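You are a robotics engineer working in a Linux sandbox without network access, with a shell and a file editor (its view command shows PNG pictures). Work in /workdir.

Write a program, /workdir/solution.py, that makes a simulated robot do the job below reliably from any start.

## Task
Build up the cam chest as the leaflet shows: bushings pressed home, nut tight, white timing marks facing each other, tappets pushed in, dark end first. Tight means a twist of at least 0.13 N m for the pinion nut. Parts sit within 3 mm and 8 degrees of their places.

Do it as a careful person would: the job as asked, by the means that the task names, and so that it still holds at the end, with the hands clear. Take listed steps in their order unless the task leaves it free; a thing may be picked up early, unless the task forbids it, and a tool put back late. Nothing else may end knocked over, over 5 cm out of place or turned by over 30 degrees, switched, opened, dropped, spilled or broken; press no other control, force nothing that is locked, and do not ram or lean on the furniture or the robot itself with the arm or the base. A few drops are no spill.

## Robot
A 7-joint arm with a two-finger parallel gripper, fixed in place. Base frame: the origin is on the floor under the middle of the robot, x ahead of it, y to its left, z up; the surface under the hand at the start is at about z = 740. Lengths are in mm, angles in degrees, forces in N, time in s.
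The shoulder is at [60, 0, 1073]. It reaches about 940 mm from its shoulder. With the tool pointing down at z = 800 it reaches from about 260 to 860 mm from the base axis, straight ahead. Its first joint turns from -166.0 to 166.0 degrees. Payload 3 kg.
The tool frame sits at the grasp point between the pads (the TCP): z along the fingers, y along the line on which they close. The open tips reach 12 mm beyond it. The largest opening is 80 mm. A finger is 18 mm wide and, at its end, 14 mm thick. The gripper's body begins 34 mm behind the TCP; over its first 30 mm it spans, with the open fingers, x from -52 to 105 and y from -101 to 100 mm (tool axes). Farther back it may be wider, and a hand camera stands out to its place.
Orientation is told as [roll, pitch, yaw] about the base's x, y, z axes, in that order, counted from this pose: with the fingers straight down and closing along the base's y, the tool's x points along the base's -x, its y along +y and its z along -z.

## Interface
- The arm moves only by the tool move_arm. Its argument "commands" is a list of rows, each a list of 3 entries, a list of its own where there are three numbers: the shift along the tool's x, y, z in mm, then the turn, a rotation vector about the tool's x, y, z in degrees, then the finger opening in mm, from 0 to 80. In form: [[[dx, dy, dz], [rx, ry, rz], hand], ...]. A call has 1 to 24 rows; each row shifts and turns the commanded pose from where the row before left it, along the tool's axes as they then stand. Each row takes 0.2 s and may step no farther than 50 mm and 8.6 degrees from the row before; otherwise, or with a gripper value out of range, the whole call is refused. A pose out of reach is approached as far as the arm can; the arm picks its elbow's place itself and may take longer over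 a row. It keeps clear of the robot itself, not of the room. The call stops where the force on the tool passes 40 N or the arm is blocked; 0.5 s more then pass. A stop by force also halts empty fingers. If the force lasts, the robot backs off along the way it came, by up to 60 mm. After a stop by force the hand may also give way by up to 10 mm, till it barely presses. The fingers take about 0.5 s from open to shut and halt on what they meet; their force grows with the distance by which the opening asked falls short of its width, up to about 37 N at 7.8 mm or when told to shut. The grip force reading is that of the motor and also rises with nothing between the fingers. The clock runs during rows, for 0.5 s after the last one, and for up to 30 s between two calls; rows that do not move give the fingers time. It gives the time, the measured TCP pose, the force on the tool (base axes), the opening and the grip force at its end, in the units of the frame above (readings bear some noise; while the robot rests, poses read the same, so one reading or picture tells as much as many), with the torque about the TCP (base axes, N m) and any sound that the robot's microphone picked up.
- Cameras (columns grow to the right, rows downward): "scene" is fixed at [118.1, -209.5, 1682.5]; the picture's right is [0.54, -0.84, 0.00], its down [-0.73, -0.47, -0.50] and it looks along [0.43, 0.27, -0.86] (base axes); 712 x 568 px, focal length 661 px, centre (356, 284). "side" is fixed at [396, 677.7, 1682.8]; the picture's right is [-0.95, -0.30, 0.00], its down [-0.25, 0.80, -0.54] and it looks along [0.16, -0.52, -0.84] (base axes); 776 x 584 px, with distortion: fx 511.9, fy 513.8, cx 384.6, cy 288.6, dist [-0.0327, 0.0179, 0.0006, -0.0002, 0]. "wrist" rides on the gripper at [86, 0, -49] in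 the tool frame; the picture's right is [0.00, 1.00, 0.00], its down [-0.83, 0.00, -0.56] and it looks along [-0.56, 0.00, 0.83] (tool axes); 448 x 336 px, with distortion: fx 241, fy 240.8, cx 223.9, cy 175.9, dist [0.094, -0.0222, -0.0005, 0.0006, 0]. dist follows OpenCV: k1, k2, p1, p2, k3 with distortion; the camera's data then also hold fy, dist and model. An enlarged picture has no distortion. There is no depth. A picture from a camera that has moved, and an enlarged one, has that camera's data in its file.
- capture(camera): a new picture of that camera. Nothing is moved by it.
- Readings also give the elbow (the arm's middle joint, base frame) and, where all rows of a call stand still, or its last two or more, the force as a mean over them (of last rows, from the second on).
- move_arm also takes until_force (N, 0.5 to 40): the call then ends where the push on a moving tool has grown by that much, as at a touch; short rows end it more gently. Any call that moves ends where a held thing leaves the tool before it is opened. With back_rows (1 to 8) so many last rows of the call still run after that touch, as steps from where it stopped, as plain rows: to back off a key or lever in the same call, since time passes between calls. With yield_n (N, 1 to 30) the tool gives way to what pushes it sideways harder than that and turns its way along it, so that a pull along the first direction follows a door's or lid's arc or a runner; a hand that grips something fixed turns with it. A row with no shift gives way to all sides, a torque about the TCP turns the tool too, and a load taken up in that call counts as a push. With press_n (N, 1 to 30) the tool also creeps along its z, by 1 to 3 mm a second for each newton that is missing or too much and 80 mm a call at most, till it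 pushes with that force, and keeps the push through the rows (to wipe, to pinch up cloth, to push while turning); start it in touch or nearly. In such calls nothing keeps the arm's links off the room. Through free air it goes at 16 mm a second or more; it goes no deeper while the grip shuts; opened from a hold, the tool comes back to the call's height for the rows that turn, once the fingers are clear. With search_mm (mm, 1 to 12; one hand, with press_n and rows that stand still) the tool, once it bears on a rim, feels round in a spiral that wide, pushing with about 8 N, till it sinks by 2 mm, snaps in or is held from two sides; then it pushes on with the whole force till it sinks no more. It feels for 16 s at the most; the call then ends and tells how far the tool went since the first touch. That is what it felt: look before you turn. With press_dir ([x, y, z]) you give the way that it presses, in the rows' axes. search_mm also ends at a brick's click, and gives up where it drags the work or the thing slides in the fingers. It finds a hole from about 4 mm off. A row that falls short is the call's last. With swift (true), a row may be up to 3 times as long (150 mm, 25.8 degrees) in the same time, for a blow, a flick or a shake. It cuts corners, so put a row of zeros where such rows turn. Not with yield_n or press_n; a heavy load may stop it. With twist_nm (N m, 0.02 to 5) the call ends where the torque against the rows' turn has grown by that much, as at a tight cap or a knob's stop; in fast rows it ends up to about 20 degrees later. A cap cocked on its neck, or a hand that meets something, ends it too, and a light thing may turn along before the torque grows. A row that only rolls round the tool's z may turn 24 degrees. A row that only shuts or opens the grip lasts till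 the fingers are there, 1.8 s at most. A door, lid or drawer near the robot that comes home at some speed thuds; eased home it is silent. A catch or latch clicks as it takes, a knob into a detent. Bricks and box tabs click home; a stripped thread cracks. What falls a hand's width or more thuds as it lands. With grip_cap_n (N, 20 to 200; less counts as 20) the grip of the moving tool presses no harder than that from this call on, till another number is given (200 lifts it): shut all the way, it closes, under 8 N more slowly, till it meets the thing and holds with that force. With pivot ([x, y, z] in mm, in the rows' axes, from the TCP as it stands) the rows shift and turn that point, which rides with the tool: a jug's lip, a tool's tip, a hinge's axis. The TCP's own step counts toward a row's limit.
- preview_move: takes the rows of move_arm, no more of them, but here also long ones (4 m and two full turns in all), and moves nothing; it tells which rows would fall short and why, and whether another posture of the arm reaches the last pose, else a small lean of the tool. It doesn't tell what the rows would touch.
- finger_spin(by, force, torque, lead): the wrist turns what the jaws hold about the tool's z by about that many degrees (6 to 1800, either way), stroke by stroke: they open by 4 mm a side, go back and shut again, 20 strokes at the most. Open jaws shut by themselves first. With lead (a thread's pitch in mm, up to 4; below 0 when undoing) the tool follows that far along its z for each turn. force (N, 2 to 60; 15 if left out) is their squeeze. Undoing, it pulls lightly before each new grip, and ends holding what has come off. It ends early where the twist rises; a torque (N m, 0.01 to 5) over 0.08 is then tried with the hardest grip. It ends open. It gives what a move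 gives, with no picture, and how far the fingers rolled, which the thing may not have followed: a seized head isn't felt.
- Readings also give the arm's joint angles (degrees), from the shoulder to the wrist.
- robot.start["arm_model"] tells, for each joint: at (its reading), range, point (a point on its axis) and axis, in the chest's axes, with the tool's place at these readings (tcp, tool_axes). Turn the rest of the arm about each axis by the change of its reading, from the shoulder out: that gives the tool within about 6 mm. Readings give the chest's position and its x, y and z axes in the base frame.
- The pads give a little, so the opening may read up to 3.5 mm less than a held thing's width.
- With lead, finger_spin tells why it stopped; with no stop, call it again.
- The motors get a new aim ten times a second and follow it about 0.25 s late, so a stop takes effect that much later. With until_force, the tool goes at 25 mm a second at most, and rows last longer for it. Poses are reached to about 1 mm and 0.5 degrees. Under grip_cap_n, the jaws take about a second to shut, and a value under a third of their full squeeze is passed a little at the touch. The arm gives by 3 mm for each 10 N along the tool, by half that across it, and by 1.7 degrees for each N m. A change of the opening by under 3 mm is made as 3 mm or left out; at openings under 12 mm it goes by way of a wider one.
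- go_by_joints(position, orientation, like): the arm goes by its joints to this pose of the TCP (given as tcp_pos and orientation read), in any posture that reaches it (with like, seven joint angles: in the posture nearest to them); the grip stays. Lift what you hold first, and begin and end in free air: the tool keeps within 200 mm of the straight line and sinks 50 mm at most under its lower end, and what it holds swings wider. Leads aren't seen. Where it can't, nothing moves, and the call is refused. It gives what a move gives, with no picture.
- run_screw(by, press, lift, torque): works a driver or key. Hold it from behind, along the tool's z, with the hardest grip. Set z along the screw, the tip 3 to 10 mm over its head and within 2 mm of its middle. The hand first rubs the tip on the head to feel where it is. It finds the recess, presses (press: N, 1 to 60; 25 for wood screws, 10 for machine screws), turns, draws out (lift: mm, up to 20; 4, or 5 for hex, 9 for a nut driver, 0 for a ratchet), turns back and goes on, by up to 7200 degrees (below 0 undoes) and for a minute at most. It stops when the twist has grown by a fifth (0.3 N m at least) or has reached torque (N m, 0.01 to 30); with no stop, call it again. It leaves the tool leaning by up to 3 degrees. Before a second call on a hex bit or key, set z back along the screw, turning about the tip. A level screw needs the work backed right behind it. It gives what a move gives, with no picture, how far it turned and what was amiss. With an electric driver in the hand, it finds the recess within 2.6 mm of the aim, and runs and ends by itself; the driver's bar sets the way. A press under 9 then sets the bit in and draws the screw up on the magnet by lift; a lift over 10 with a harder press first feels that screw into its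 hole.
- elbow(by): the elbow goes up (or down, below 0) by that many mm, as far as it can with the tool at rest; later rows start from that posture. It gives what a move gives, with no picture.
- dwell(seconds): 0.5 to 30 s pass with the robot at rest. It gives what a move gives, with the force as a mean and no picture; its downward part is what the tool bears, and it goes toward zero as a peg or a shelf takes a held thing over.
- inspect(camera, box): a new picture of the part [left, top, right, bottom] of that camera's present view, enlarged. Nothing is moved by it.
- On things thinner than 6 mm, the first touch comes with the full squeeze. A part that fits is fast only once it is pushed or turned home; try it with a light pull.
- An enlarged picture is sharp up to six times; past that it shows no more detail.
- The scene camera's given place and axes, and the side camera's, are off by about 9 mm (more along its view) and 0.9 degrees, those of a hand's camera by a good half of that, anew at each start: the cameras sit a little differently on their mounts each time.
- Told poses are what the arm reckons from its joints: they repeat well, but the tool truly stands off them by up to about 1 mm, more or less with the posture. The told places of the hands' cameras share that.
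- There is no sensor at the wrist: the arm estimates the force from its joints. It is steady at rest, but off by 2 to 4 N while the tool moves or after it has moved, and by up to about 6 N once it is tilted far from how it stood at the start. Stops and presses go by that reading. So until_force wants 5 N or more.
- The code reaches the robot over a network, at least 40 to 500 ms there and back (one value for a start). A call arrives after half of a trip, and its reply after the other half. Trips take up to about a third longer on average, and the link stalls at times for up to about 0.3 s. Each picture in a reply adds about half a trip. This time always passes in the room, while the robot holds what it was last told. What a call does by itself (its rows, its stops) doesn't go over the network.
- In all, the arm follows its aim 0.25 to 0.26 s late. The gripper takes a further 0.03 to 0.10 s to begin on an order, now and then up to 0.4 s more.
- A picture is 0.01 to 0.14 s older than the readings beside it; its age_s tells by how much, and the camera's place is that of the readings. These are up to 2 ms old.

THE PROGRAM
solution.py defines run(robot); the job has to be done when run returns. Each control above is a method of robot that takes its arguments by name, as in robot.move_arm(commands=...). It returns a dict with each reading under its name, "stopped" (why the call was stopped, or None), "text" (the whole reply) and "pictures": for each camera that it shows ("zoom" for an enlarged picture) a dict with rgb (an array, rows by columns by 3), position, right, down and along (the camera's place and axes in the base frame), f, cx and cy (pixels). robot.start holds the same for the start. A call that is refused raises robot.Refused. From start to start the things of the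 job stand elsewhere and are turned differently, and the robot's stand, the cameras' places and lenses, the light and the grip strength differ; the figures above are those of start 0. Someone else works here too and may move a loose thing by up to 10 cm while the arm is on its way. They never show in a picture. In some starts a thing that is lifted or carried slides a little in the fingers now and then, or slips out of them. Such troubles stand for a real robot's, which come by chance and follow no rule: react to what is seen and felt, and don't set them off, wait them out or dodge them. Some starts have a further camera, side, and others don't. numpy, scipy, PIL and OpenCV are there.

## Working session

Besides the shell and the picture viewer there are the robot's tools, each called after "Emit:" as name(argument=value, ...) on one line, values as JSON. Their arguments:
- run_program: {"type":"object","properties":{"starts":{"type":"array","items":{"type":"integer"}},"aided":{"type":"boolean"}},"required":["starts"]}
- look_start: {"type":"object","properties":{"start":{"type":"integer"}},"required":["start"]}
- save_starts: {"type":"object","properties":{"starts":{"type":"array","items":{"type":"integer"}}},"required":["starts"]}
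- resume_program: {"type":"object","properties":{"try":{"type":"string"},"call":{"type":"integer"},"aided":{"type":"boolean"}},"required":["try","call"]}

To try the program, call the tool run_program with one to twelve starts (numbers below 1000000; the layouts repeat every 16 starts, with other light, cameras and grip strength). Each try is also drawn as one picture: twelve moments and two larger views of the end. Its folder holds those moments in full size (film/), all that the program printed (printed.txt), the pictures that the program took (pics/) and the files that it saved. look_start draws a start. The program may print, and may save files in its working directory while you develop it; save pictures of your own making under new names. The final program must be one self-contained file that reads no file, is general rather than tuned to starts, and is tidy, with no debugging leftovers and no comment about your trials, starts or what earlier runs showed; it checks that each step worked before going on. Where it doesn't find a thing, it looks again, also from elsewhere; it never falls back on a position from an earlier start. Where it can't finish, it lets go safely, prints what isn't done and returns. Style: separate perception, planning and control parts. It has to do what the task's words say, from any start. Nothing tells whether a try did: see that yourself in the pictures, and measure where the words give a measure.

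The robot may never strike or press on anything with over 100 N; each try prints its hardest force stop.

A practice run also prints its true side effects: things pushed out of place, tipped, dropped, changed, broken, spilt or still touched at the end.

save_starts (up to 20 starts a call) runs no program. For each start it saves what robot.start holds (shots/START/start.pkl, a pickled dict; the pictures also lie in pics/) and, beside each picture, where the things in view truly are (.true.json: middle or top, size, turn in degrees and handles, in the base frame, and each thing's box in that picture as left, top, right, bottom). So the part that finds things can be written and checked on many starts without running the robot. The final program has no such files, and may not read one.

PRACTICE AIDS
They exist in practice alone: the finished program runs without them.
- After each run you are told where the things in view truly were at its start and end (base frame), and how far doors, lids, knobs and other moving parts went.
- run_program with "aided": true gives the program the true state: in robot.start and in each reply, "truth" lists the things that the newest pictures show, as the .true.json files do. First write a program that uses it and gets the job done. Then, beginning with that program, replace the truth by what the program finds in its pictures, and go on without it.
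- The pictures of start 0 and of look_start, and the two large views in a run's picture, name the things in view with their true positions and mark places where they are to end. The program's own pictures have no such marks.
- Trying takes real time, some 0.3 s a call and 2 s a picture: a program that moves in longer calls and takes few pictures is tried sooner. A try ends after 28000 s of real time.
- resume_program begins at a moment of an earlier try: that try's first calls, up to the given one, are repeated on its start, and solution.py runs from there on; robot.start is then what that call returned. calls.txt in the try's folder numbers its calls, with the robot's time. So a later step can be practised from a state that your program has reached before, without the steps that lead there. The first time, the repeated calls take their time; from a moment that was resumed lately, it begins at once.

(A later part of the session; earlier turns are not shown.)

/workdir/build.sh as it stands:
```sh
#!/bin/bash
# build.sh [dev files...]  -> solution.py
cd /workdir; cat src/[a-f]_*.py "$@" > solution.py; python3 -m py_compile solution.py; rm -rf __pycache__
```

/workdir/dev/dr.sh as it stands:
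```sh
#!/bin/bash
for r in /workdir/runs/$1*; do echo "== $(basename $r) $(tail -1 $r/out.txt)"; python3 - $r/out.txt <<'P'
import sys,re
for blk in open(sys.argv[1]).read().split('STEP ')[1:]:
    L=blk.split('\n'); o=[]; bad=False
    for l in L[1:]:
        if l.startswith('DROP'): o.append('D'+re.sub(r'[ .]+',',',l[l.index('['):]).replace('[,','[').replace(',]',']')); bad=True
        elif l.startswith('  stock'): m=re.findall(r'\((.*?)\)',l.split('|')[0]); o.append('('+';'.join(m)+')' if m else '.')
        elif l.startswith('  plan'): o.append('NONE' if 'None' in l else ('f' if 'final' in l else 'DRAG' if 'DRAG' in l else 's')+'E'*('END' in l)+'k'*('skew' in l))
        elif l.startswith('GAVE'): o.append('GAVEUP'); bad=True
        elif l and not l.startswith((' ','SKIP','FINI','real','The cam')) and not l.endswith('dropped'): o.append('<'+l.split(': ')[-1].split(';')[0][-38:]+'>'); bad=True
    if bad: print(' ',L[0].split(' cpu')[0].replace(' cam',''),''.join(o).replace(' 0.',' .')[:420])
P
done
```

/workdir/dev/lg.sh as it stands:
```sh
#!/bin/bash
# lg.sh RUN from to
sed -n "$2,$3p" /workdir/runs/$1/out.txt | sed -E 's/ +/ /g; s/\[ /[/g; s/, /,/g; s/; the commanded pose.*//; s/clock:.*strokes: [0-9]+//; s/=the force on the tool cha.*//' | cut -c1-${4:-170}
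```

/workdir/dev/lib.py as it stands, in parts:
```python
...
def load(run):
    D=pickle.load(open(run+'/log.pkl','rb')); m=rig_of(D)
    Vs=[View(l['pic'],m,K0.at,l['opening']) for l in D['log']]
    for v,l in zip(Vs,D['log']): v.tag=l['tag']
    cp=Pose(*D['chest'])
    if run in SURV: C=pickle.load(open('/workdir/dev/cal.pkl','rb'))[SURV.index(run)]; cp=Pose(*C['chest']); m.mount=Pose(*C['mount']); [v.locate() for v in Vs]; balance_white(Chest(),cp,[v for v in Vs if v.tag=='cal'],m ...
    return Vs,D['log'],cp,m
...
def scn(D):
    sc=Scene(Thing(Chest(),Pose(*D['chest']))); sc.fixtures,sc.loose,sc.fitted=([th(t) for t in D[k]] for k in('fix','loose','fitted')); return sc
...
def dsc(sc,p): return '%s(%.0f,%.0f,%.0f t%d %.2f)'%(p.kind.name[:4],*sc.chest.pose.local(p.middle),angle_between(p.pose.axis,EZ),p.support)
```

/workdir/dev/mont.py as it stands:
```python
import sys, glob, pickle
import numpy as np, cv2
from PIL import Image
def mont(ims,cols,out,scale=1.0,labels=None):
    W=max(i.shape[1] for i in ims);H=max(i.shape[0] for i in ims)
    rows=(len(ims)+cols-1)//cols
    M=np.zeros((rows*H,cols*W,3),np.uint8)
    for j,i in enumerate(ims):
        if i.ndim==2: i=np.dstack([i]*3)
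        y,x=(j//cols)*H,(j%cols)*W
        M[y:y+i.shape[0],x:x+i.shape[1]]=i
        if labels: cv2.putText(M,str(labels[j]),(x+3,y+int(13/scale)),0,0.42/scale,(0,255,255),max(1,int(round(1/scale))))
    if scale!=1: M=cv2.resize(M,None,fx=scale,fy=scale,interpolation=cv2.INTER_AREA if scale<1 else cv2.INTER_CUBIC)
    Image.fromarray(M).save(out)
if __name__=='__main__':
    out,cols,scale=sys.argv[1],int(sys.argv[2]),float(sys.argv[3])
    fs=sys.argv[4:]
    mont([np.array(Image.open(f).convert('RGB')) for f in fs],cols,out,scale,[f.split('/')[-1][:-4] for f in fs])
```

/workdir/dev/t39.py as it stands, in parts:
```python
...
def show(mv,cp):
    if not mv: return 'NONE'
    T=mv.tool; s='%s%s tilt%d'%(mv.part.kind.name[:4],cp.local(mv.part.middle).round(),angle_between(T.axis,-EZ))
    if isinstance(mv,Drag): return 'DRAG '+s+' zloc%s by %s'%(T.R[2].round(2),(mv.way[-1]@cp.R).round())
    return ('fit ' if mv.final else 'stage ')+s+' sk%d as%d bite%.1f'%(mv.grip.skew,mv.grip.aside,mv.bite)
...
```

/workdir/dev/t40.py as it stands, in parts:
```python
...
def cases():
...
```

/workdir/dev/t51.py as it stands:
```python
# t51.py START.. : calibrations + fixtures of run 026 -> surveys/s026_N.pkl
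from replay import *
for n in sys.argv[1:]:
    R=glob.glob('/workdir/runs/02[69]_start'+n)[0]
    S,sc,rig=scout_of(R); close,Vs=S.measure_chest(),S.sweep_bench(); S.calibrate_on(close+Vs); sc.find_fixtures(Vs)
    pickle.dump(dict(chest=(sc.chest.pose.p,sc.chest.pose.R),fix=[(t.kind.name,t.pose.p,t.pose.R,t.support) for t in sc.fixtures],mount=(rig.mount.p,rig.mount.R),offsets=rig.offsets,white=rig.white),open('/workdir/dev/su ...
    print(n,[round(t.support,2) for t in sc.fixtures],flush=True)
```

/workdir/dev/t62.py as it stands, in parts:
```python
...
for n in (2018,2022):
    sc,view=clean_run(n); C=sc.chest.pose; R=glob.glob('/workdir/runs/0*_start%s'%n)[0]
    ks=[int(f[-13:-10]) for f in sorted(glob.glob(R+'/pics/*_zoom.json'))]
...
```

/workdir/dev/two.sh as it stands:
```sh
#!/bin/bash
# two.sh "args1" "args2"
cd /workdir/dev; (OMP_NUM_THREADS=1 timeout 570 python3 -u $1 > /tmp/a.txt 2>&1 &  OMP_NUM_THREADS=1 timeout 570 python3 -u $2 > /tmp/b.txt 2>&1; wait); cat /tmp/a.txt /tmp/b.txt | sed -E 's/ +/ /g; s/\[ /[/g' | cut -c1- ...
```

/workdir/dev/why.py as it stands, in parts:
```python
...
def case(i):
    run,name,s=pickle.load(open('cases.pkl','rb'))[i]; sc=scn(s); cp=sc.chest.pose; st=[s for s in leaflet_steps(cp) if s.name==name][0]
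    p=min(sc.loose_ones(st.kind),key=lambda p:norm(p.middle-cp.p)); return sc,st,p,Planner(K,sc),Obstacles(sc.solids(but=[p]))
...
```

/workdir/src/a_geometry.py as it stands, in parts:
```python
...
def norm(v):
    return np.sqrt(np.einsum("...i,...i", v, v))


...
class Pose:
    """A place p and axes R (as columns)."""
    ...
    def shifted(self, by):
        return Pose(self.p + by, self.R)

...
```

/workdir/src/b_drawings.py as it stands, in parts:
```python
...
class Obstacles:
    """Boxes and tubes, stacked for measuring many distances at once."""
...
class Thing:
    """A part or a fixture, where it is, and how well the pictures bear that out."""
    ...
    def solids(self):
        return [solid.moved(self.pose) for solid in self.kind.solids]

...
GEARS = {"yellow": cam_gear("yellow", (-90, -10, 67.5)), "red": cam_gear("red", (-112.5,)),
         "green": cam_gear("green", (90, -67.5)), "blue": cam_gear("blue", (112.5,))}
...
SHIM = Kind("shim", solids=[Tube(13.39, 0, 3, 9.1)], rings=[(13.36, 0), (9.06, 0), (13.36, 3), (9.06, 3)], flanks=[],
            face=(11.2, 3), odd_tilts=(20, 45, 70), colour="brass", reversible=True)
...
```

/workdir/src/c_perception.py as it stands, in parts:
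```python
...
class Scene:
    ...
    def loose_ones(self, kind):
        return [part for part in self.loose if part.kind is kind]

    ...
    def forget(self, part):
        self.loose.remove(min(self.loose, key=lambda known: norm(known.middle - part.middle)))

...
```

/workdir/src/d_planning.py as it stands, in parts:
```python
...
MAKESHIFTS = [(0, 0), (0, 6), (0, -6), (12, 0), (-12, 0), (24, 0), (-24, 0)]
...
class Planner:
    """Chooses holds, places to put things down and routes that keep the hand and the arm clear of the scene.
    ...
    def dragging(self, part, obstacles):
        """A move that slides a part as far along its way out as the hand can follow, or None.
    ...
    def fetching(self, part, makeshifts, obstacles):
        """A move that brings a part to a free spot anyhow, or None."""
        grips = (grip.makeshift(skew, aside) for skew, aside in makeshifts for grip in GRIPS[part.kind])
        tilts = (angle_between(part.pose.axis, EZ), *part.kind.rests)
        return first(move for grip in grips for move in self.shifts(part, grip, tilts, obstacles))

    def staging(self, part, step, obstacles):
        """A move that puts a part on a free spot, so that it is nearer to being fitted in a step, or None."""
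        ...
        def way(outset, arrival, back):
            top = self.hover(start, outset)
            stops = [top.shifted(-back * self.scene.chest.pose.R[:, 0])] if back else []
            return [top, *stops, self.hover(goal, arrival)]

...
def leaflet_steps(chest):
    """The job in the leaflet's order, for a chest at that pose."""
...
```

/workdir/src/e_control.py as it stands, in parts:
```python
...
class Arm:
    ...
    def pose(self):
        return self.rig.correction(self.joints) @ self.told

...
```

```bash
cd /workdir; ./build.sh; ./dev/dr.sh 034 | cut -c1-330
```

```text
== 034_start133 real 3412 cpu 1432 clock 1672
  green bushing fD[71,103,114](79,134,28 t0 .73)f
  blue bushing sD[-87,394,79](-135,394,12 t75 .66)s(-133,371,10 t0 .74)f
  worm fD[29,-43,127](-7,-54,52 t90 .63)NONE(-8,-54,52 t89 .66)NONEGAVEUP
  yellow gear fD[-10,472,99](-15,446,24 t59 .64)f
  red gear fD[48,93,128].(55,57,70 t135 .60)sk(-150,-330,30 t135 .59)sk(-150,-328,23 t61 .57)f<red cam gear sits badly in the fingers>(-150,-330,36 t0 .74)f
  green gear fD[-107,103,130](-107,103,36 t0 .70)f
  yellow shim fD[36,-252,98](36,-252,17 t0 .71)f
  blue shim fD[30,-79,135](43,-103,41 t0 .79)NONE...(43,-104,41 t0 .65)NONEGAVEUP
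  red tappet fD[-58,115,142](-134,163,9 t90 .49)f
  yellow tappet fD[-49,-13,127]....(-196,99,9 t89 .53)f
== 034_start134 real 2230 cpu 297 clock 1812
  worm sD[-72,-347,88](-105,-399,13 t90 .63)s(-152,-309,15 t0 .78)f
  pinion fD[-229,-161,55](-229,-161,5 t0 .67)f
  yellow gear fD[-105,261,91]..(-291,176,24 t59 .49)f
  green gear fD[-184,54,97](-185,54,36 t0 .68)f
  blue gear fD[-72,-73,134](-99,-70,36 t0 .64)f
  red shim fD[39,-163,120](40,-174,6 t23 .67)f
  yellow shim fD[36,-298,107](36,-297,17 t0 .74)f
  green shim fD[47,-159,113](72,-171,1 t0 .69)DRAG(38,-171,1 t0 .45)DRAG(-60,-163,1 t0 .52)f
  yellow tappet fD[-46,-253,112](-45,-252,27 t90 .60)f
== 034_start135 real 1932 cpu 244 clock 1507
  yellow bushing fD[8,28,116](-10,56,51 t74 .58)DRAG(-9,56,51 t74 .61)s(-149,250,12 t75 .64)f
  green bushing sD[-149,251,95](-149,251,12 t74 .58)s(-110,-312,10 t0 .74)f
  pinion fD[125,-78,81](136,-92,5 t0 .59)f
  nut sD[223,-260,152](247,-259,5 t0 .70)f
  yellow gear fD[-66,66,132]..(-159,-47,24 t59 .53)(-223,-101,24 t60 .62)f
  red gear f<red cam gear sits badly in the fingers>D[-140,93,104](-138,69,24 t59 .68)f
  green gear fD[37,170,158]..(190,310,24 t59 .64)f
  green shim fD[-14,-307,75](-13,-306,17 t0 .72)f
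== 034_start136 real 4197 cpu 1931 clock 2149
  red bushing fD[-96,61,48](-95,60,9 t0 .67)f< fingers shut to .0 mm on the bushing>(-141,107,9 t0 .57)f
  yellow bushing fD[16,253,110](10,291,31 t0 .61)f
  blue bushing sD[221,327,74](175,350,9 t180 .68)s(-152,358,12 t75 .54)s(-150,351,9 t0 .65)f
  worm fD[-170,-263,51](-170,-262,15 t0 .70)f
  pinion fD[98,-51,115](112,-85,22 t0 .47)f
  yellow gear fD[117,223,120](127,241,36 t0 .60)f
  blue gear fD[-48,16,158]..(-184,87,30 t136 .43)sk(-151,-330,24 t59 .55)f
  red shim fD[34,-117,123](61,-184,4 t12 .48)f<the shim slipped out of the fingers>
  yellow shim fD[35,-90,133](3,-175,12 t65 .46)f
  green shim sD[-39,-286,85](3,-258,7 t28 .63)DRAG<the shim isn't where it was>.....(29,-111,41 t0 .59)NONE(3,-258,7 t28 .64)........(29,-111,41 t0 .61)NONEGAVEUP
  blue shim NONE(3,-258,7 t28 .66)..........(30,-111,41 t0 .64)NONEGAVEUP
== 034_start137 real 2288 cpu 307 clock 1836
  red bushing f<the bushing isn't where it was>(2,485,9 t0 .68)f
  yellow bushing fD[58,167,97](81,252,12 t76 .43)f
  worm fD[-151,-113,48](-150,-112,15 t0 .75)f
  pinion fD[58,9,124](66,-18,44 t0 .68)f
  yellow gear fD[-104,194,107]..(-86,390,24 t59 .48)f
  red gear fD[75,161,117](125,203,24 t59 .53)s(-151,-272,24 t59 .56)f
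  green gear f<the green cam gear isn't where it was>(139,323,24 t59 .46)fD[19,-11,169].(44,-56,70 t135 .60)sk(-150,-269,30 t135 .53)sk(-153,-271,24 t59 .54)f
  blue gear f<the blue cam gear isn't where it was>(-171,178,24 t60 .59)fD[-204,179,162](-204,197,24 t59 .56)s(-147,-265,24 t59 .67)f
  yellow shim fD[36,-252,102](36,-253,17 t0 .68)f
  green shim fD[37,-298,80](36,-298,16 t0 .71)f
  blue shim fD[43,-122,126](40,-171,6 t22 .67)s(-149,-270,1 t0 .69)f
  red tappet fD[-38,-228,125](-38,-227,27 t89 .58)f
  yellow tappet fD[-38,-274,80](-39,-273,27 t89 .62)f
== 034_start138 real 2284 cpu 373 clock 1666
  red bushing f<the bushing isn't where it was>(-113,375,10 t0 .62)f
  pinion fD[198,-249,98](206,-265,4 t0 .56)s(-149,350,5 t0 .54)f
  nut fD[-110,-169,88](-132,-191,41 t10 .62)f
  yellow gear fD[114,170,93]......(188,-13,24 t58 .53)DRAG(190,-15,24 t59 .44)DRAG(193,13,24 t59 .62)DRAG(176,-12,30 t135 .50)sk(-107,-331,30 t136 .48)sk<it found no way there>(-110,-334,24 t59 .58)f
  red gear fD[-104,109,95](-115,136,24 t59 .53)f<red cam gear sits badly in the fingers>(-110,-331,36 t0 .66)f
  yellow shim fD[4,-241,120](5,-247,17 t0 .66)f
  green shim fD[-6,-293,91](-5,-293,17 t0 .65)f
== 034_start139 real 2203 cpu 273 clock 1803
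  red bushing fD[-33,443,88](-35,459,9 t0 .62)f
  yellow bushing fD[39,428,88](39,439,9 t0 .67)f<the held thing left the tool>(39,439,9 t0 .66)f
  blue bushing sD[-48,395,83](-140,362,9 t180 .62)s(-149,397,12 t75 .58)s(-152,393,9 t0 .69)f<the bushing isn't where it was>(-193,358,9 t0 .71)f<the held thing left the tool>(-192,358,9 t0 .69)f
  worm sEkD[129,-152,53](193,-207,13 t89 .54)s(-148,394,15 t0 .75)f
  pinion s<the held thing left the tool>(249,-374,5 t0 .53)s<the held thing left the tool>(223,171,4 t180 .44)s.(-118,374,15 t90 .47)s<the pinion isn't where it was>(-118,375,15 t89 .49)s(-151,390,4 t0 .62)f
  nut fD[163,-317,76](162,-316,5 t0 .65)f
  red gear fD[-35,169,134]..(-139,244,24 t59 .62)f
  blue gear fD[-21,-77,135]..(-106,40,24 t58 .47)f
  green shim fD[3,-255,95](2,-266,17 t0 .72)f
  blue shim fD[-11,-314,76](-11,-313,17 t0 .72)f
  red tappet fD[-163,-213,98](-157,-245,17 t90 .61)f
== 034_start140 real 2441 cpu 388 clock 1739
  blue bushing fD[152,152,97](151,147,9 t0 .71)f
  worm fD[-116,70,58](-116,70,15 t0 .72)f
  nut sD[-127,-157,74](-126,-152,5 t0 .67)s(-170,-330,5 t0 .63)f
  yellow gear fD[-134,338,103](-119,377,24 t59 .58)f
  red gear fD[-96,157,80](-98,142,24 t59 .56)f
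  green gear fD[96,113,131]..........(233,395,24 t58 .47)s(148,232,24 t59 .62)f
  red shim fD[33,-103,124](63,-174,1 t0 .75)f
  yellow shim fD[27,-25,133].(54,-49,41 t0 .72)DRAG(68,-33,41 t0 .73)s.(149,230,1 t0 .71)f
  green shim fD[150,230,73](149,230,1 t0 .68)f
== 034_start141 real 1767 cpu 177 clock 1430
  yellow bushing f<the bushing isn't where it was>(-124,387,9 t0 .49)f
  green bushing fD[18,475,78](18,475,9 t0 .67)f
  worm fD[-189,-295,79](-189,-294,15 t0 .77)f
  pinion sD[54,-197,74](102,-167,9 t17 .55)s(-150,-329,5 t0 .67)f
  nut sD[3,-377,81](40,-380,5 t0 .61)s(-150,-330,5 t0 .67)f
  yellow gear fD[192,274,71](191,274,36 t0 .65)f
  green gear fD[-162,447,160](-161,446,36 t0 .66)f<the held thing left the tool>(-161,447,36 t0 .66)f
  blue gear fD[-100,-36,144](-144,-18,24 t59 .61)s(-149,-330,24 t59 .67)f
  red shim f<the held thing left the tool>
  yellow shim fD[38,-147,115](41,-181,8 t0 .68)f
  green shim fD[36,-344,76](36,-344,17 t0 .62)f
== 034_start142 real 3210 cpu 740 clock 2527
  red bushing fD[-135,78,100]..........(-135,77,9 t0 .68)f
  worm fD[144,44,67](143,43,15 t0 .63)f
  pinion sD[169,-290,153](198,-288,5 t0 .58)f
  nut sD[144,-243,109](179,-241,5 t0 .59)f
  yellow gear fD[-140,301,116](-151,294,24 t59 .59)f
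  red gear fD[36,105,126]....(-172,-32,30 t136 .49)sk(-190,373,30 t135 .48)s..............NONE...............NONEGAVEUP
  green gear f<the green cam gear isn't where it was>...(-147,383,24 t59 .48)f
  blue gear fD[31,-45,159](46,-56,63 t59 .57)f
```

```bash
cd /workdir; n=$(grep -n "STEP red cam" runs/034_start142/out.txt | cut -d: -f1); sed -n "$n,\$p" runs/034_start142/out.txt | grep -v "look_round\|travel" | sed -E 's/ +/ /g; s/\[ /[/g; s/, /,/g' | cut -c1-200 | sed -n 14,75p
```

```text
DROP red cam gear [36. 105. 126.]
red cam gear: dropped
 #555 1127s back_out [617.98 181.31 899.29] e [0.1 0.1 -0.3] F [0.6,-1.3,1.5] op 0.0 27.2 heard=thud 
 #556 1129s back_out/set_opening [617.98 181.31 899.29] e [0.1 0.1 -0.2] F [0.7,-1.4,1.5] op 6.1 0.0 
 #557 1130s back_out [617.57 181.2 922.41] e [-0.4 -0. -1.1] F [-0.1,-2.4,0.7] op 6.1 0.0 
 #558 1132s back_out/rise [617.26 181. 939.62] e [-0.6 -0.2 -0.3] F [0.6,-1.4,0.4] op 6.1 0.2 
 HOME False red cam gear [242] [-0.02 -0.04 9.95] [0.1 0. -54. ] 0.11
 HOME False red cam gear [243,244,245] [-0.01 0. 14.68] [0.1 0. -85.2] 0.11
 stock [246] 3 r0 2s | doubt red (-15,107,107 t83 0.23)
 stock [249] 3 r0 4s | doubt
 stock [246] 3 r80 14s | doubt
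 stock [252] 12 r0 8s | doubt red (-174,-33,29 t135 0.31)
 stock [264] 3 r0 2s red (-172,-32,30 t136 0.49) | doubt
 plan red (-172,-32,30 t136 0.49) 6s lee6 ('red cam gear','picktilt 46','lean -90','bite 0.5 h63 skew0 as0',('stage',array([-128.,377.,57.]),136.1598214313911))
 #601 1248s pick/set_opening [376.56 80.09 939.53] e [0.3 -0.2 -0.3] F [0.0,-2.1,2.0] op 20.1 0.1 
 refit red cam gear [267] d [0.17 -0. 0.07] [0. -0. -0.2] sup 0.49
 #603 1250s pick [376.68 80.72 783.19] e [0.4 0.3 -0.5] F [0.5,-1.3,0.6] op 20.1 0.2 
 refit red cam gear [268] d [-0.07 0.37 0.08] [-0. -0. -0.1] sup 0.49
 refit red cam gear [267,268] d [0.14 0.09 -0.07] [0.2 0.1 -0.1] sup 0.49
 #605 1254s pick/feel [7] [393.72 60.7 759.26] e [0.1 0.1 0.2] F [-0.4,-3.7,1.3] op 20.1 0.1 
 #606 1255s pick/set_opening [393.82 60.8 759.26] e [0.2 0.2 0.1] F [-0.6,-3.5,1.4] op 15.2 34.2 
 #607 1256s pick [393.92 60.28 781.39] e [0.3 -0.4 0.2] F [-0.4,-2.1,-1.3] op 15.2 34.3 
 #608 1258s put_down/carry [393.6 61.12 850. ] e [-0.1 0.5 0.1] F [0.4,-1.4,-3.0] op 15.2 35.4 
 inhand red cam gear 269 at [-0.3 0. 11.8] d [-0.2 0. 0.1] [-0.4 -0. 0.4] sup 0.54 | free [-0.2 0. 0.1] [-0.4 -0.1 0.4] 0.54 14
 #611 1262s put_down/carry [406.72 474.11 784.46] e [0.3 0.2 -0.4] F [0.3,-2.6,-0.8] op 15.2 35.0 
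 inhand red cam gear 270 at [-0.4 0. 11.9] d [-0.2 0. 0.2] [0. -0.1 -0. ] sup 0.53 | free [-0.1 0. 0.2] [0. 0. -0.] 0.54 14
 #613 1268s put_down/feel [7] [407.03 473.21 760.65] e [0.6 -0.7 0.4] F [0.8,-2.1,-1.4] op 15.2 34.6 
 #614 1269s put_down/release/set_opening [406.93 473.41 760.85] e [0.4 -0.3 0.5] F [0.9,-2.4,1.1] op 20.1 0.2 
 #615 1271s put_down/release [391.71 482.1 777.56] e [0.2 -0.1 0.5] F [-0.7,-1.3,0.7] op 20.1 0.1 
 #616 1273s put_down/rise [391.8 481.28 940.45] e [0.2 -0.9 0.5] F [0.1,-1.4,0.9] op 20.1 0.0 
 stock [271] 3 r0 2s red (-190,373,30 t135 0.48) | doubt
 plan red (-190,373,30 t135 0.48) 1s lee6 ('red cam gear','picktilt 40','lean -95','bite 5.0',('stage',array([-150.,359.,7.]),60))
 #625 1294s pick/set_opening [407.47 493.18 940. ] e [0.1 0.2 0.1] F [-0.2,-2.2,-0.7] op 23.8 0.0 
 refit red cam gear [274] d [0.23 0.19 0.03] [-0.1 0.1 0.2] sup 0.52
 #627 1297s pick [407.67 492.71 788.87] e [0.4 -0.2 -0.9] F [-0.6,-2.2,-1.3] op 23.8 0.1 
 refit red cam gear [275] d [0.16 0.21 -0.03] [-0.1 0. 0.2] sup 0.48
 refit red cam gear [274,275] d [0.2 0.2 -0.02] [-0.1 0.1 0.2] sup 0.49
 #629 1301s pick/feel [7] [397.79 465.54 757.06] e [0.3 -0.4 0.5] F [-0.3,-2.2,-1.7] op 23.8 0.1 
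 #630 1302s pick/set_opening [397.79 465.44 756.96] e [0.2 -0.4 0.3] F [-0.1,-1.9,-1.6] op 15.4 35.2 
 #631 1304s pick [397.69 465.64 778.97] e [0.1 -0.1 0.2] F [-0.3,-2.2,-4.2] op 15.4 35.0 
 #632 1305s put_down/carry [397.7 465.34 849.79] e [0. -0.4 -0.1] F [0.6,-2.0,-5.3] op 15.4 35.5 
 inhand red cam gear 276 at [-0.8 0. 7.5] d [-0.3 0. 0.5] [-0.2 -1.1 0.3] sup 0.58 | free [-0. 0. 1.3] [-0.2 -0.2 0.3] 0.62 14
 #635 1311s put_down/carry [430.11 479.47 808.69] e [0.2 0.2 0.2] F [1.2,0.2,-3.3] op 15.4 35.2 
 inhand red cam gear 277 at [-0.6 0. 7.9] d [0.3 0. 0.4] [-0. 0.6 -0. ] sup 0.57 | free [0.3 0. 0.3] [-0. 0.5 -0. ] 0.56 14
 #637 1316s put_down/feel [7] [430.63 478.28 785.3 ] e [0.8 -0.5 1. ] F [2.6,-0.3,-2.5] op 15.4 35.0 
 #638 1318s put_down/release/set_opening [430.13 477.88 784.89] e [0.1 -0.8 0.4] F [3.0,-0.6,0.2] op 23.4 0.1 
 #639 1319s put_down/release [430.03 464.18 804.2 ] e [0.1 -0.6 -0.2] F [2.8,0.6,-0.9] op 23.4 0.1 
 #640 1321s put_down/rise [430.05 464.11 940.01] e [0.1 -0.6 0.1] F [1.8,0.0,0.0] op 23.4 0.1 
 stock [278] 3 r0 3s | doubt
 stock [278] 3 r80 12s | doubt
 stock [281] 12 r0 14s | doubt red (-143,391,42 t134 0.21)
 stock [293] 3 r0 4s | doubt
 stock [296] 3 r80 13s | doubt red (-37,56,104 t132 0.23)
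 stock [299] 3 r0 3s | doubt
 stock [302] 3 r80 13s | doubt
 stock [305] 3 r80 14s | doubt
 stock [308] 56 r0 29s | doubt
 stock [281] 12 r160 65s | doubt
 stock [364] 3 r60 11s | doubt
 stock [367] 3 r60 11s | doubt
 stock [370] 3 r60 12s | doubt
 stock [373] 3 r60 11s | doubt
```

```bash
cd /workdir/dev; cat mosaic.py; ls ../runs/034_start142 ../runs/034_start142/pics | head -20; ls ../runs/034_start142/pics | wc -l;  n=$(grep -n "#640 " ../runs/034_start142/out.txt | cut -d: -f1); ./lg.sh 034_start142 $n $((n+6)) 200; grep -c "heard=thud" ../runs/034_start142/out.txt; grep "heard=thud" ../runs/034_start142/out.txt | cut -c1-60
```

```text
import cv2,numpy as np,sys
R=sys.argv[1]; ns=[int(a) for a in sys.argv[3:]]
ims=[]
for n in ns:
    im=cv2.resize(cv2.imread('%s/pics/%03d_zoom.png'%(R,n)),(256,192),interpolation=cv2.INTER_AREA); cv2.putText(im,str(n),(4,20),0,.7,(255,255,255),2); ims.append(im)
while len(ims)%5: ims.append(ims[0]*0)
cv2.imwrite(sys.argv[2],np.vstack([np.hstack(ims[i:i+5]) for i in range(0,len(ims),5)]))
../runs/034_start142:
calls.txt
film
film.png
log.pkl
out.txt
ov
pics
printed.txt
solution.py

../runs/034_start142/pics:
000_scene.json
000_scene.png
000_side.json
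000_side.png
000_wrist.json
000_wrist.png
002_zoom.json
002_zoom.png
1114
 #640 1321s put_down/rise [430.05 464.11 940.01] e [0.1 -0.6 0.1] F [1.8,0.0,0.0] op 23.4 0.1 
 #641 1322s search/look_round/set_opening [430.15 464.41 940.01] e [0.2 -0.1 0.1] F [1.2,0.1,-0.5] op 79.6 0.0 
 #642 1325s search/look_round/travel [484.6 451.43 924.22] e [0.1 -0.2 0.7] F [1.1,-1.2,-0.6] op 79.6 0.0 
 #644 1331s search/look_round/travel [376.46 468.42 924.02] e [-0.1 0. 0.5] F [0.2,-2.3,-0.3] op 79.6 0.0 
 #646 1335s search/look_round/travel [422.64 405.53 922.93] e [0.5 -0.5 -0.6] F [0.4,-1.3,-1.0] op 79.6 0.0 
 stock [278] 3 r0 3s | doubt
 stock [278] 3 r80 12s | doubt
5
    #106 134s slide_in/offer  [445.34 147.55 853.89] e None 
    #403 721s put_down  [ 750.19 -220.08  901.09] e None F [
    #463 832s put_down  [ 723.63 -171.66  856.61] e None F [
    #554 1126s slide_in/offer/set_opening  [617.98 181.21 89
    #555 1127s back_out  [617.98 181.31 899.29] e [ 0.1  0.1
```

```bash
cd /workdir/dev; cat > logpics.py <<'EOF'
# logpics.py RUNDIR OUT n..  (view numbers of a dev log)
import cv2,numpy as np,sys,pickle
D=pickle.load(open('/workdir/runs/'+sys.argv[1]+'/log.pkl','rb')); ims=[]
for n in map(int,sys.argv[3:]):
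    im=cv2.resize(cv2.imdecode(D['log'][n]['jpg'],1)[...,::-1].copy(),(384,288),interpolation=cv2.INTER_AREA); cv2.putText(im,str(n),(4,20),0,.7,(255,255,255),2); ims.append(im)
while len(ims)%3: ims.append(ims[0]*0)
cv2.imwrite(sys.argv[2],np.vstack([np.hstack(ims[i:i+3]) for i in range(0,len(ims),3)]))
EOF
python3 logpics.py 034_start142 /tmp/p.png 271 274 276 277 278 279 280 281 282
```

```text
(no output)
```

View /tmp/p.png

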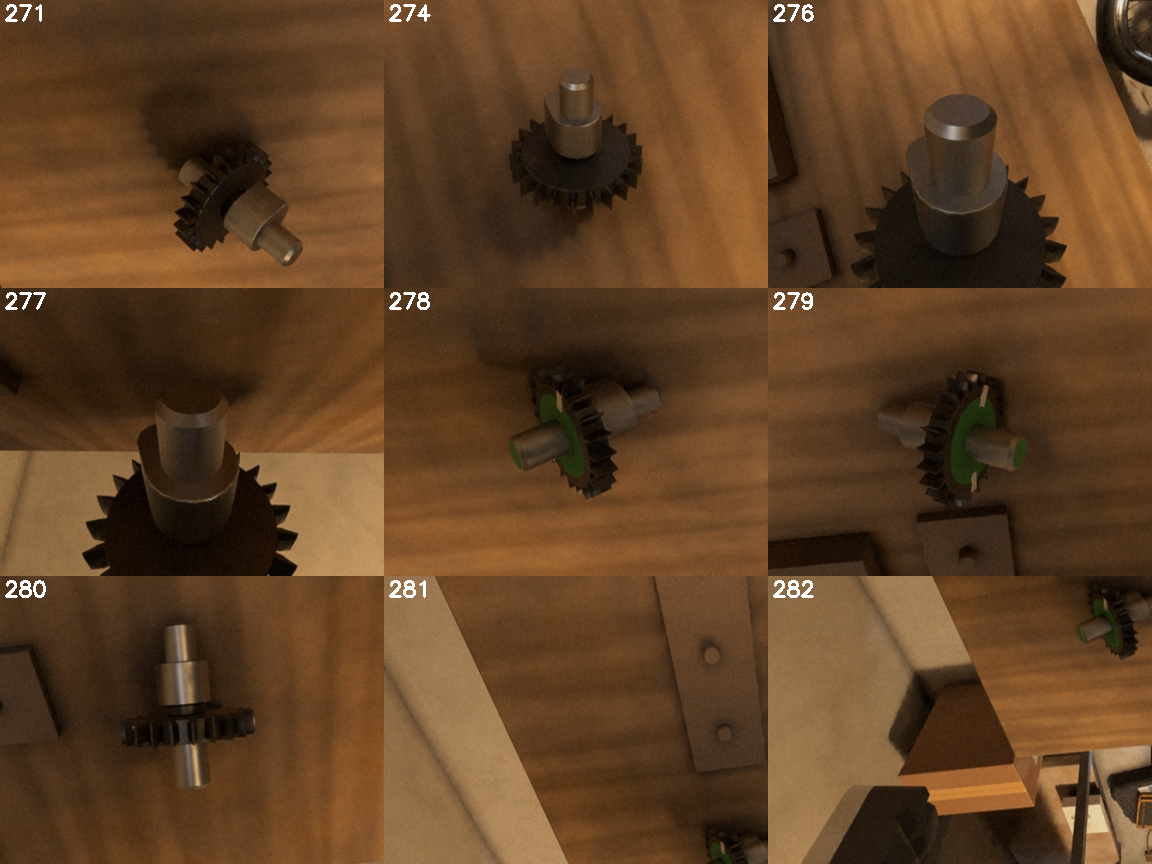

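```bash
cd /workdir/dev; grep -n "stock.*worm(-[78]\|stock.*shim(43,-10" ../runs/034_start133/out.txt | cut -c1-100; grep -n "stock.*shim(3,-258\|stock.*shim(29,-111" ../runs/034_start136/out.txt | cut -c1-100; cat t39.py t40.py t42.py | cut -c1-260
```

```text
233:  stock [122] 3 r0 1s worm(-7,-54,52 t90 0.63) | doubt
238:  stock [125] 3 r0 1s worm(-8,-54,52 t89 0.66) | doubt
626:  stock [221] 3 r0 0s shim(43,-103,41 t0 0.79) | doubt
640:  stock [230] 12 r0 1s shim(43,-104,41 t0 0.65) | doubt
764:  stock [254] 3 r0 1s shim(3,-258,7 t28 0.63) | doubt
793:  stock [279] 3 r80 1s shim(29,-111,41 t0 0.59) | doubt
801:  stock [282] 3 r0 1s shim(3,-258,7 t28 0.64) | doubt
809:  stock [288] 3 r0 2s | doubt shim(29,-111,41 t1 0.31) shim(36,-195,8 t62 0.25)
834:  stock [315] 3 r80 1s shim(29,-111,41 t0 0.61) | doubt
845:  stock [318] 3 r0 0s shim(3,-258,7 t28 0.66) | doubt
# replay plans that gave None: t39.py RUN..
from lib import *
K=Kinematics(pickle.load(open('/workdir/shots/1/start.pkl','rb')))
def show(mv,cp):
    if not mv: return 'NONE'
    T=mv.tool; s='%s%s tilt%d'%(mv.part.kind.name[:4],cp.local(mv.part.middle).round(),angle_between(T.axis,-EZ))
    if isinstance(mv,Drag): return 'DRAG '+s+' zloc%s by %s'%(T.R[2].round(2),(mv.way[-1]@cp.R).round())
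    return ('fit ' if mv.final else 'stage ')+s+' sk%d as%d bite%.1f'%(mv.grip.skew,mv.grip.aside,mv.bite)
if __name__=='__main__':
  for run in sys.argv[1:]:
    D=pickle.load(open(f'/workdir/runs/{run}/log.pkl','rb')); E=[e for e in D['ev'] if e['ev']=='plan']; name=None; L=[]
    for l in open(f'/workdir/runs/{run}/out.txt'):
        if l.startswith('STEP'): name=l[5:].split(' cpu')[0]
        if l.startswith('  plan'): L.append([name,'None' in l])
        if l.startswith('GAVE') and 'too often' in l: L[-1][1]=True
    for e,(name,bad) in zip(E,L):
        sc=scn(e['scene']); cp=sc.chest.pose; st=[s for s in leaflet_steps(cp) if s.name==name][0]; P=Planner(K,sc)
        if bad and sc.loose_ones(st.kind):
            print(run,name,[(cp.local(p.middle).round().tolist(),int(angle_between(p.pose.axis,EZ))) for p in sc.loose_ones(st.kind)])
            for i in range(3):
                t=time.time(); mv=P.plan(st); print('    ',show(mv,cp),'%.0fs'%(time.time()-t),flush=True)
                if not isinstance(mv,Drag): break
                sc.forget(mv.part); sc.loose.append(Thing(mv.part.kind,mv.part.pose.shifted(mv.way[-1])))
# collect failed plans into cases.pkl and draw height maps
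from lib import *
def cases():
    out=[]
    for run in sorted(glob.glob('/workdir/runs/01[5-9]*')+glob.glob('/workdir/runs/0[2-9]*')):
        if not os.path.exists(run+'/log.pkl'): continue
        D=pickle.load(open(f'{run}/log.pkl','rb')); E=[e for e in D['ev'] if e['ev']=='plan']; name=None; L=[]; seen=set()
        for l in open(f'{run}/out.txt'):
            if l.startswith('STEP'): name=l[5:].split(' cpu')[0]
            if l.startswith('  plan'): L.append([name,'None' in l])
            if l.startswith('GAVE') and 'too often' in l: L[-1][1]=True
        for e,(name,bad) in zip(E,L):
            sc=scn(e['scene']); st=[s for s in leaflet_steps(sc.chest.pose) if s.name==name][0]
            if bad and sc.loose_ones(st.kind) and name not in seen: seen.add(name); out.append((os.path.basename(run),name,e['scene']))
    return out
C=cases(); pickle.dump(C,open('cases.pkl','wb')); ims=[]
for i,(run,name,s) in enumerate(C):
    sc=scn(s); cp=sc.chest.pose; st=[s for s in leaflet_steps(cp) if s.name==name][0]; p=min(sc.loose_ones(st.kind),key=lambda p:norm(p.middle-cp.p)); c=cp.local(p.middle)
    ob=Obstacles(sc.solids(but=[p])); g=np.arange(110,-110,-2.); P=np.stack(np.meshgrid(c[0]+g,c[1]+g,0,indexing='ij'),-1).reshape(-1,3); H=np.zeros(len(P)); near=ob.distances(p.middle[None])[:,0]<170
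    for z in (4,10,14,20,30,39,45,60,70,78,90,100): H[(ob.distances(cp@(P+z*EZ),near)==0).any(0)]=z+15
    im=cv2.resize(cv2.applyColorMap((H.reshape(len(g),-1)*2.2).astype(np.uint8),cv2.COLORMAP_TURBO)[...,::-1].copy(),None,fx=3,fy=3,interpolation=0); cv2.circle(im,(166,166),int(p.kind.radius*1.5),(255,255,255),2); cv2.putText(im,'%d %s %s'%(i,run[-2:],name),(
mont(ims,3,'/tmp/v.png',1)
# plan the cases of cases.pkl
from why import *
from t39 import show
for i in map(int,sys.argv[1:]):
    sc,st,p,P,ob=case(i); cp=sc.chest.pose
    for _ in range(4):
        t=time.time(); mv=P.plan(st); print(i,show(mv,cp),'lee',P.leeway,'%.0fs'%(time.time()-t),flush=True)
        if not isinstance(mv,Drag): break
        sc.forget(mv.part); sc.loose.append(Thing(mv.part.kind,mv.part.pose.shifted(mv.way[-1])))
```

```bash
cd /workdir/dev; python3 logpics.py 034_start133 /tmp/a.png 122 123 124 221 222 223; python3 logpics.py 034_start136 /tmp/b.png 254 255 256 279 280 281; python3 -c "
import cv2,numpy as np
cv2.imwrite('/tmp/p.png',np.vstack([cv2.imread('/tmp/a.png'),cv2.imread('/tmp/b.png')]))"; cat why.py | cut -c1-250; python3 - <<'EOF'
import pickle
C=pickle.load(open('cases.pkl','rb')); print([(i,c[0][-6:],c[1]) for i,c in enumerate(C)])
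EOF
```

```text
from lib import *
from collections import Counter
K=Kinematics(pickle.load(open('/workdir/shots/1/start.pkl','rb')))
def case(i):
    run,name,s=pickle.load(open('cases.pkl','rb'))[i]; sc=scn(s); cp=sc.chest.pose; st=[s for s in leaflet_steps(cp) if s.name==name][0]
    p=min(sc.loose_ones(st.kind),key=lambda p:norm(p.middle-cp.p)); return sc,st,p,Planner(K,sc),Obstacles(sc.solids(but=[p]))
def why(P,tool,opening,ob):
    if tool.axis[2]>-.4 or K.is_too_far(tool): return 'far'
    f,b=tool@finger_points(opening),tool@BODY_POINTS
    if f[:,2].min()<P.scene.bench+.7 or b[:,2].min()<P.scene.bench+6: return 'bench'
    if (ob.gaps(f)<1).any(): return 'fing'
    if (ob.gaps(b)<6).any(): return 'body%d'%ob.gaps(b).min()
    a=K.solve(P.hover(tool)); j=K.solve(tool,a)
    if min(K.margin(a),K.margin(j))<3: return 'ik'
    if P.arm_gap(j,ob)<0: return 'arm'
    if not P.can_rise(tool,a): return 'rise'
    return 'ok'
if __name__=='__main__':
  for i in map(int,sys.argv[1:]):
    sc,st,p,P,ob=case(i); g=GRIPS[p.kind][0]; cp=sc.chest.pose
    print(i,p.kind.name,'z %.1f'%(p.pose.p[2]-sc.bench),'leaflet',cp.local(sc.fixtures[0].pose.p).round(),Counter(why(P,g.tool_on(p,s,-angle_between(p.pose.axis,EZ),g.bites[1]),g.opening,ob) for s in range(0,360,10)))
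    t=time.time(); T=P.touches(p,ob); print('   touches',len(T),[round(c,1) for c,_ in T[:3]],'%.0fs'%(time.time()-t))
[(0, 'tart32', 'blue shim'), (1, 'tart33', 'blue shim'), (2, 'tart35', 'red bushing'), (3, 'tart38', 'worm'), (4, 'tart38', 'blue shim'), (5, 'tart44', 'pinion'), (6, 'tart44', 'blue shim'), (7, 'tart45', 'blue shim'), (8, 'tart49', 'pinion'), (9, 'tart50', 'pinion'), (10, 'tart52', 'red shim'), (11, 'tart53', 'pinion'), (12, 'tart55', 'red shim'), (13, 'tart55', 'yellow shim'), (14, 'tart57', 'blue shim'), (15, 'tart73', 'blue shim')]
```

View /tmp/p.png

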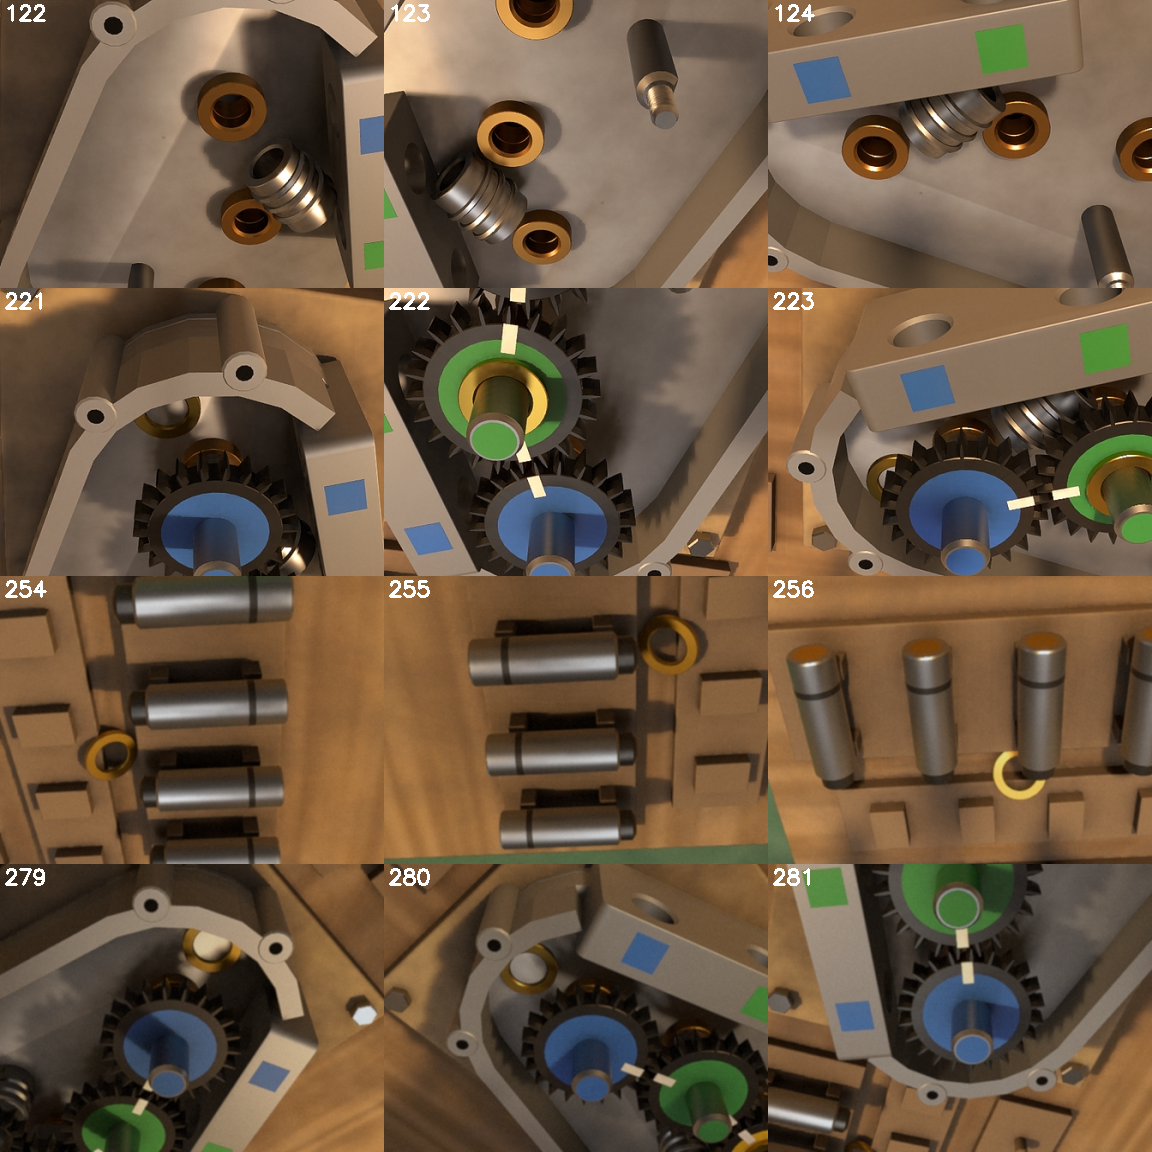

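```bash
cd /workdir/dev; cat > t65.py <<'EOF'
# add run034's failed plans to cases.pkl
from lib import *
C=pickle.load(open('cases.pkl','rb'))[:16]
for run in sorted(glob.glob('/workdir/runs/034*')):
    D=pickle.load(open(f'{run}/log.pkl','rb')); E=[e for e in D['ev'] if e['ev']=='plan']; name=None; L=[]; seen=set()
    for l in open(f'{run}/out.txt'):
        if l.startswith('STEP'): name=l[5:].split(' cpu')[0]
        if l.startswith('  plan'): L.append([name,'None' in l,l.split()[2]])
    last={}
    for e,(name,bad,t) in zip(E,L):
        sc=scn(e['scene']); st=[s for s in leaflet_steps(sc.chest.pose) if s.name==name][0]
        if bad and sc.loose_ones(st.kind): last[name]=(os.path.basename(run),name,e['scene']); print(run[-3:],name,t,[dsc(sc,p) for p in sc.loose_ones(st.kind)])
    C+=list(last.values())
pickle.dump(C,open('cases.pkl','wb'))
for i,(run,name,s) in enumerate(C):
    sc=scn(s); st=[s for s in leaflet_steps(sc.chest.pose) if s.name==name][0]
    if i in (0,3,10) or i>15: print(i,run,name,[dsc(sc,p) for p in sc.loose_ones(st.kind)],len(sc.fitted))
EOF
python3 t65.py; grep -n "shim slipped" -B12 -A12 ../runs/034_start136/out.txt | grep -v "travel" | sed -E 's/ +/ /g; s/\[ /[/g; s/, /,/g' | cut -c1-170 | head -24
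```

```text
133 worm 122s ['worm(-8,-54,53 t90 0.63)']
133 worm 117s ['worm(-8,-54,52 t89 0.66)']
133 blue shim 325s ['shim(44,-104,42 t0 0.79)']
133 blue shim 323s ['shim(44,-105,41 t0 0.65)']
136 green shim 415s ['shim(3,-258,8 t28 0.63)', 'shim(30,-112,41 t0 0.59)']
136 green shim 370s ['shim(3,-259,8 t28 0.64)', 'shim(30,-112,41 t0 0.61)']
136 blue shim 366s ['shim(3,-259,8 t28 0.64)', 'shim(30,-112,41 t0 0.61)']
136 blue shim 359s ['shim(3,-259,8 t28 0.66)', 'shim(30,-112,41 t0 0.64)']
0 015_start32 blue shim ['shim(30,-114,41 t0 0.68)'] 14
3 015_start38 worm ['worm(244,-474,13 t89 0.58)'] 4
10 016_start52 red shim ['shim(36,-344,17 t0 0.67)', 'shim(36,-298,18 t0 0.69)', 'shim(36,-252,17 t0 0.70)', 'shim(56,44,39 t11 0.50)'] 11
16 034_start133 worm ['worm(-8,-54,52 t89 0.66)'] 4
17 034_start133 blue shim ['shim(44,-105,41 t0 0.65)'] 11
18 034_start136 green shim ['shim(3,-259,8 t28 0.64)', 'shim(30,-112,41 t0 0.61)'] 13
19 034_start136 blue shim ['shim(3,-259,8 t28 0.66)', 'shim(30,-112,41 t0 0.64)'] 13
671- #704 1319s pick/feel [7] [608.67 -264.25 769.11] e [0.4 0.1 0.5] F [0.0,-0.3,1.4] op 31.8 0.0 
672- #705 1320s pick/settle [608.57 -264.25 769.01] e [0.3 0.1 0.4] F [0.1,-0.1,1.2] op 31.8 0.1 
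673- #706 1321s pick/set_opening [608.46 -264.15 769.01] e [0.1 0.2 0.3] F [0.3,-1.2,0.7] op 24.5 41.8 
674- #707 1323s pick [607.99 -263.37 790.72] e [-0.4 0.9 -0.1] F [0.6,0.1,0.7] op 24.5 42.1 
675- #708 1324s slide_in/offer/carry [607.58 -263.93 864.11] e [-0.7 0.1 -0.4] F [0.3,-1.4,0.3] op 24.5 41.8 
676- inhand shim 238 at [0.1 0. 12. ] d [-0. 0. -0.1] [0. 0.6 -0. ] sup 0.75 | free [-0.3 0. 0.1] [0. 0.4 -0. ] 0.74 14
678- #711 1329s slide_in/offer/carry [600.77 49.6 884.6 ] e [-0.6 -0. 0. ] F [-1.5,-1.0,0.4] op 24.5 42.0 
679- inhand shim 239 at [0.1 0. 12. ] d [-0. -0. -0.1] [-0. 0.4 0. ] sup 0.76 | free [-0.1 -0. 0. ] [-0. 0.4 0. ] 0.76 14
680- #713 1331s slide_in/offer/feel [10] [600.95 49.7 869.5 ] e [-0.4 0.3 10.1] F [1.5,-1.9,1.5] op 0.0 32.4 stopped in row 4=the held thing left the tool; the commanded 
681- #714 1334s slide_in/offer/feel [7] [601.04 49.61 860.01] e [-0.3 0.2 0.6] F [0.0,-0.3,1.7] op 0.0 33.0 
682- #715 1336s slide_in/ease_in/feel [7] [600.93 49.91 854.71] e [-0.4 0.5 15.8] F [0.6,-1.4,1.6] op 0.0 32.6 stopped in row 9=the force on the tool change 
683:red shim: the shim slipped out of the fingers
684- #716 1337s back_out [600.83 49.91 854.71] e [-0.4 0.5 -0. ] F [0.6,-1.4,1.6] op 0.0 32.1 
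685- #717 1338s back_out/set_opening [600.93 49.91 854.71] e [-0.2 0.3 -0. ] F [-0.2,-0.9,1.5] op 5.9 0.0 
686- #718 1340s back_out [600.56 49.7 878.21] e [-0.5 0.1 -0.5] F [0.2,0.4,0.1] op 5.9 0.0 
687- #719 1341s back_out/rise [600.75 49.59 939.4 ] e [-0.2 -0.1 -0.1] F [-0.5,-1.6,2.1] op 5.9 0.0 
688- HOME True shim [240] [0.03 0. -0.4 ] [-0. 0. 0.] 0.80
689-STEP yellow shim cpu 187
690- plan shim(28,-280,17 t0 0.55) 1s lee6 ('shim','picktilt 0','lean 0','bite 4.0','final')
692- #722 1346s pick/set_opening [608.58 -310.8 939.18] e [0. -0.5 -0.2] F [0.6,-0.1,1.2] op 31.8 0.1 
693- refit shim [241] d [0.1 -0.08 -0.02] [0. -0. -0.] sup 0.71
694- #724 1348s pick [608.61 -310.27 793.08] e [0. -0.1 0.3] F [0.0,-1.0,1.6] op 31.8 0.0 
695- refit shim [242] d [-0.43 -0.27 -0.05] [-0. 0. -0.] sup 0.68
```

```bash
cd /workdir/dev; cat > t66.py <<'EOF'
# shim on the chest's floor: is there a move once the nearest gear is out?
from why import *
from t39 import show
def run(sc,p,tag):
    P=Planner(K,sc); cp=sc.chest.pose
    for _ in range(4):
        ob=Obstacles(sc.solids(but=[p])); mv=None
        for name,f in (('stage',lambda:P.staging(p,None,ob)),('drag',lambda:P.dragging(p,ob)),('fetch',lambda:P.fetching(p,MAKESHIFTS[1:],ob))):
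            t=time.time(); mv=f(); print(tag,name,show(mv,cp),'%.0fs'%(time.time()-t),flush=True)
            if mv: break
        if not isinstance(mv,Drag): break
        sc.forget(p); p=Thing(p.kind,p.pose.shifted(mv.way[-1])); sc.loose.append(p)
for a in sys.argv[1:]:
    i=int(a.rstrip('r')); sc,st,p,P,ob=case(i); cp=sc.chest.pose
    if a.endswith('r'): sc.forget(p); p=Thing(SHIM,cp@Pose((16,107,40))); sc.loose.append(p); sc.fitted=[t for t in sc.fitted if t.kind is not SHIM]
    g=min((t for t in sc.fitted if t.kind in GEARS.values()),key=lambda t:norm(t.middle-p.middle)); sc.fitted.remove(g)
    run(sc,p,a+' '+g.kind.name[:4])
EOF
./two.sh "t66.py 0 17" "t66.py 18 18r"
```

```text
0 blue stage NONE 16s
0 blue drag DRAG shim[30. -114. 41.] tilt3 zloc[-0.02 0.06 -1. ] by [20. 36. -0.] 11s
0 blue stage stage shim[50. -77. 41.] tilt0 sk0 as0 bite-0.3 6s
17 blue stage NONE 17s
17 blue drag DRAG shim[44. -105. 41.] tilt3 zloc[-0.05 0.04 -1. ] by [4. 20. 0.] 6s
17 blue stage stage shim[48. -85. 41.] tilt0 sk0 as0 bite-0.3 5s
18 blue stage NONE 16s
18 blue drag DRAG shim[30. -112. 41.] tilt4 zloc[0.06 -0.06 -1. ] by [20. 28. -0.] 8s
18 blue stage stage shim[50. -84. 41.] tilt0 sk0 as0 bite-0.3 5s
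18r red stage NONE 20s
18r red drag DRAG shim[16. 107. 42.] tilt6 zloc[-0.05 -0.1 -0.99] by [8. -0. -0.] 17s
18r red stage NONE 19s
18r red drag DRAG shim[24. 107. 41.] tilt9 zloc[0.09 0.15 -0.99] by [24. -24. 0.] 11s
18r red stage stage shim[48. 83. 42.] tilt0 sk0 as0 bite0.5 6s
```

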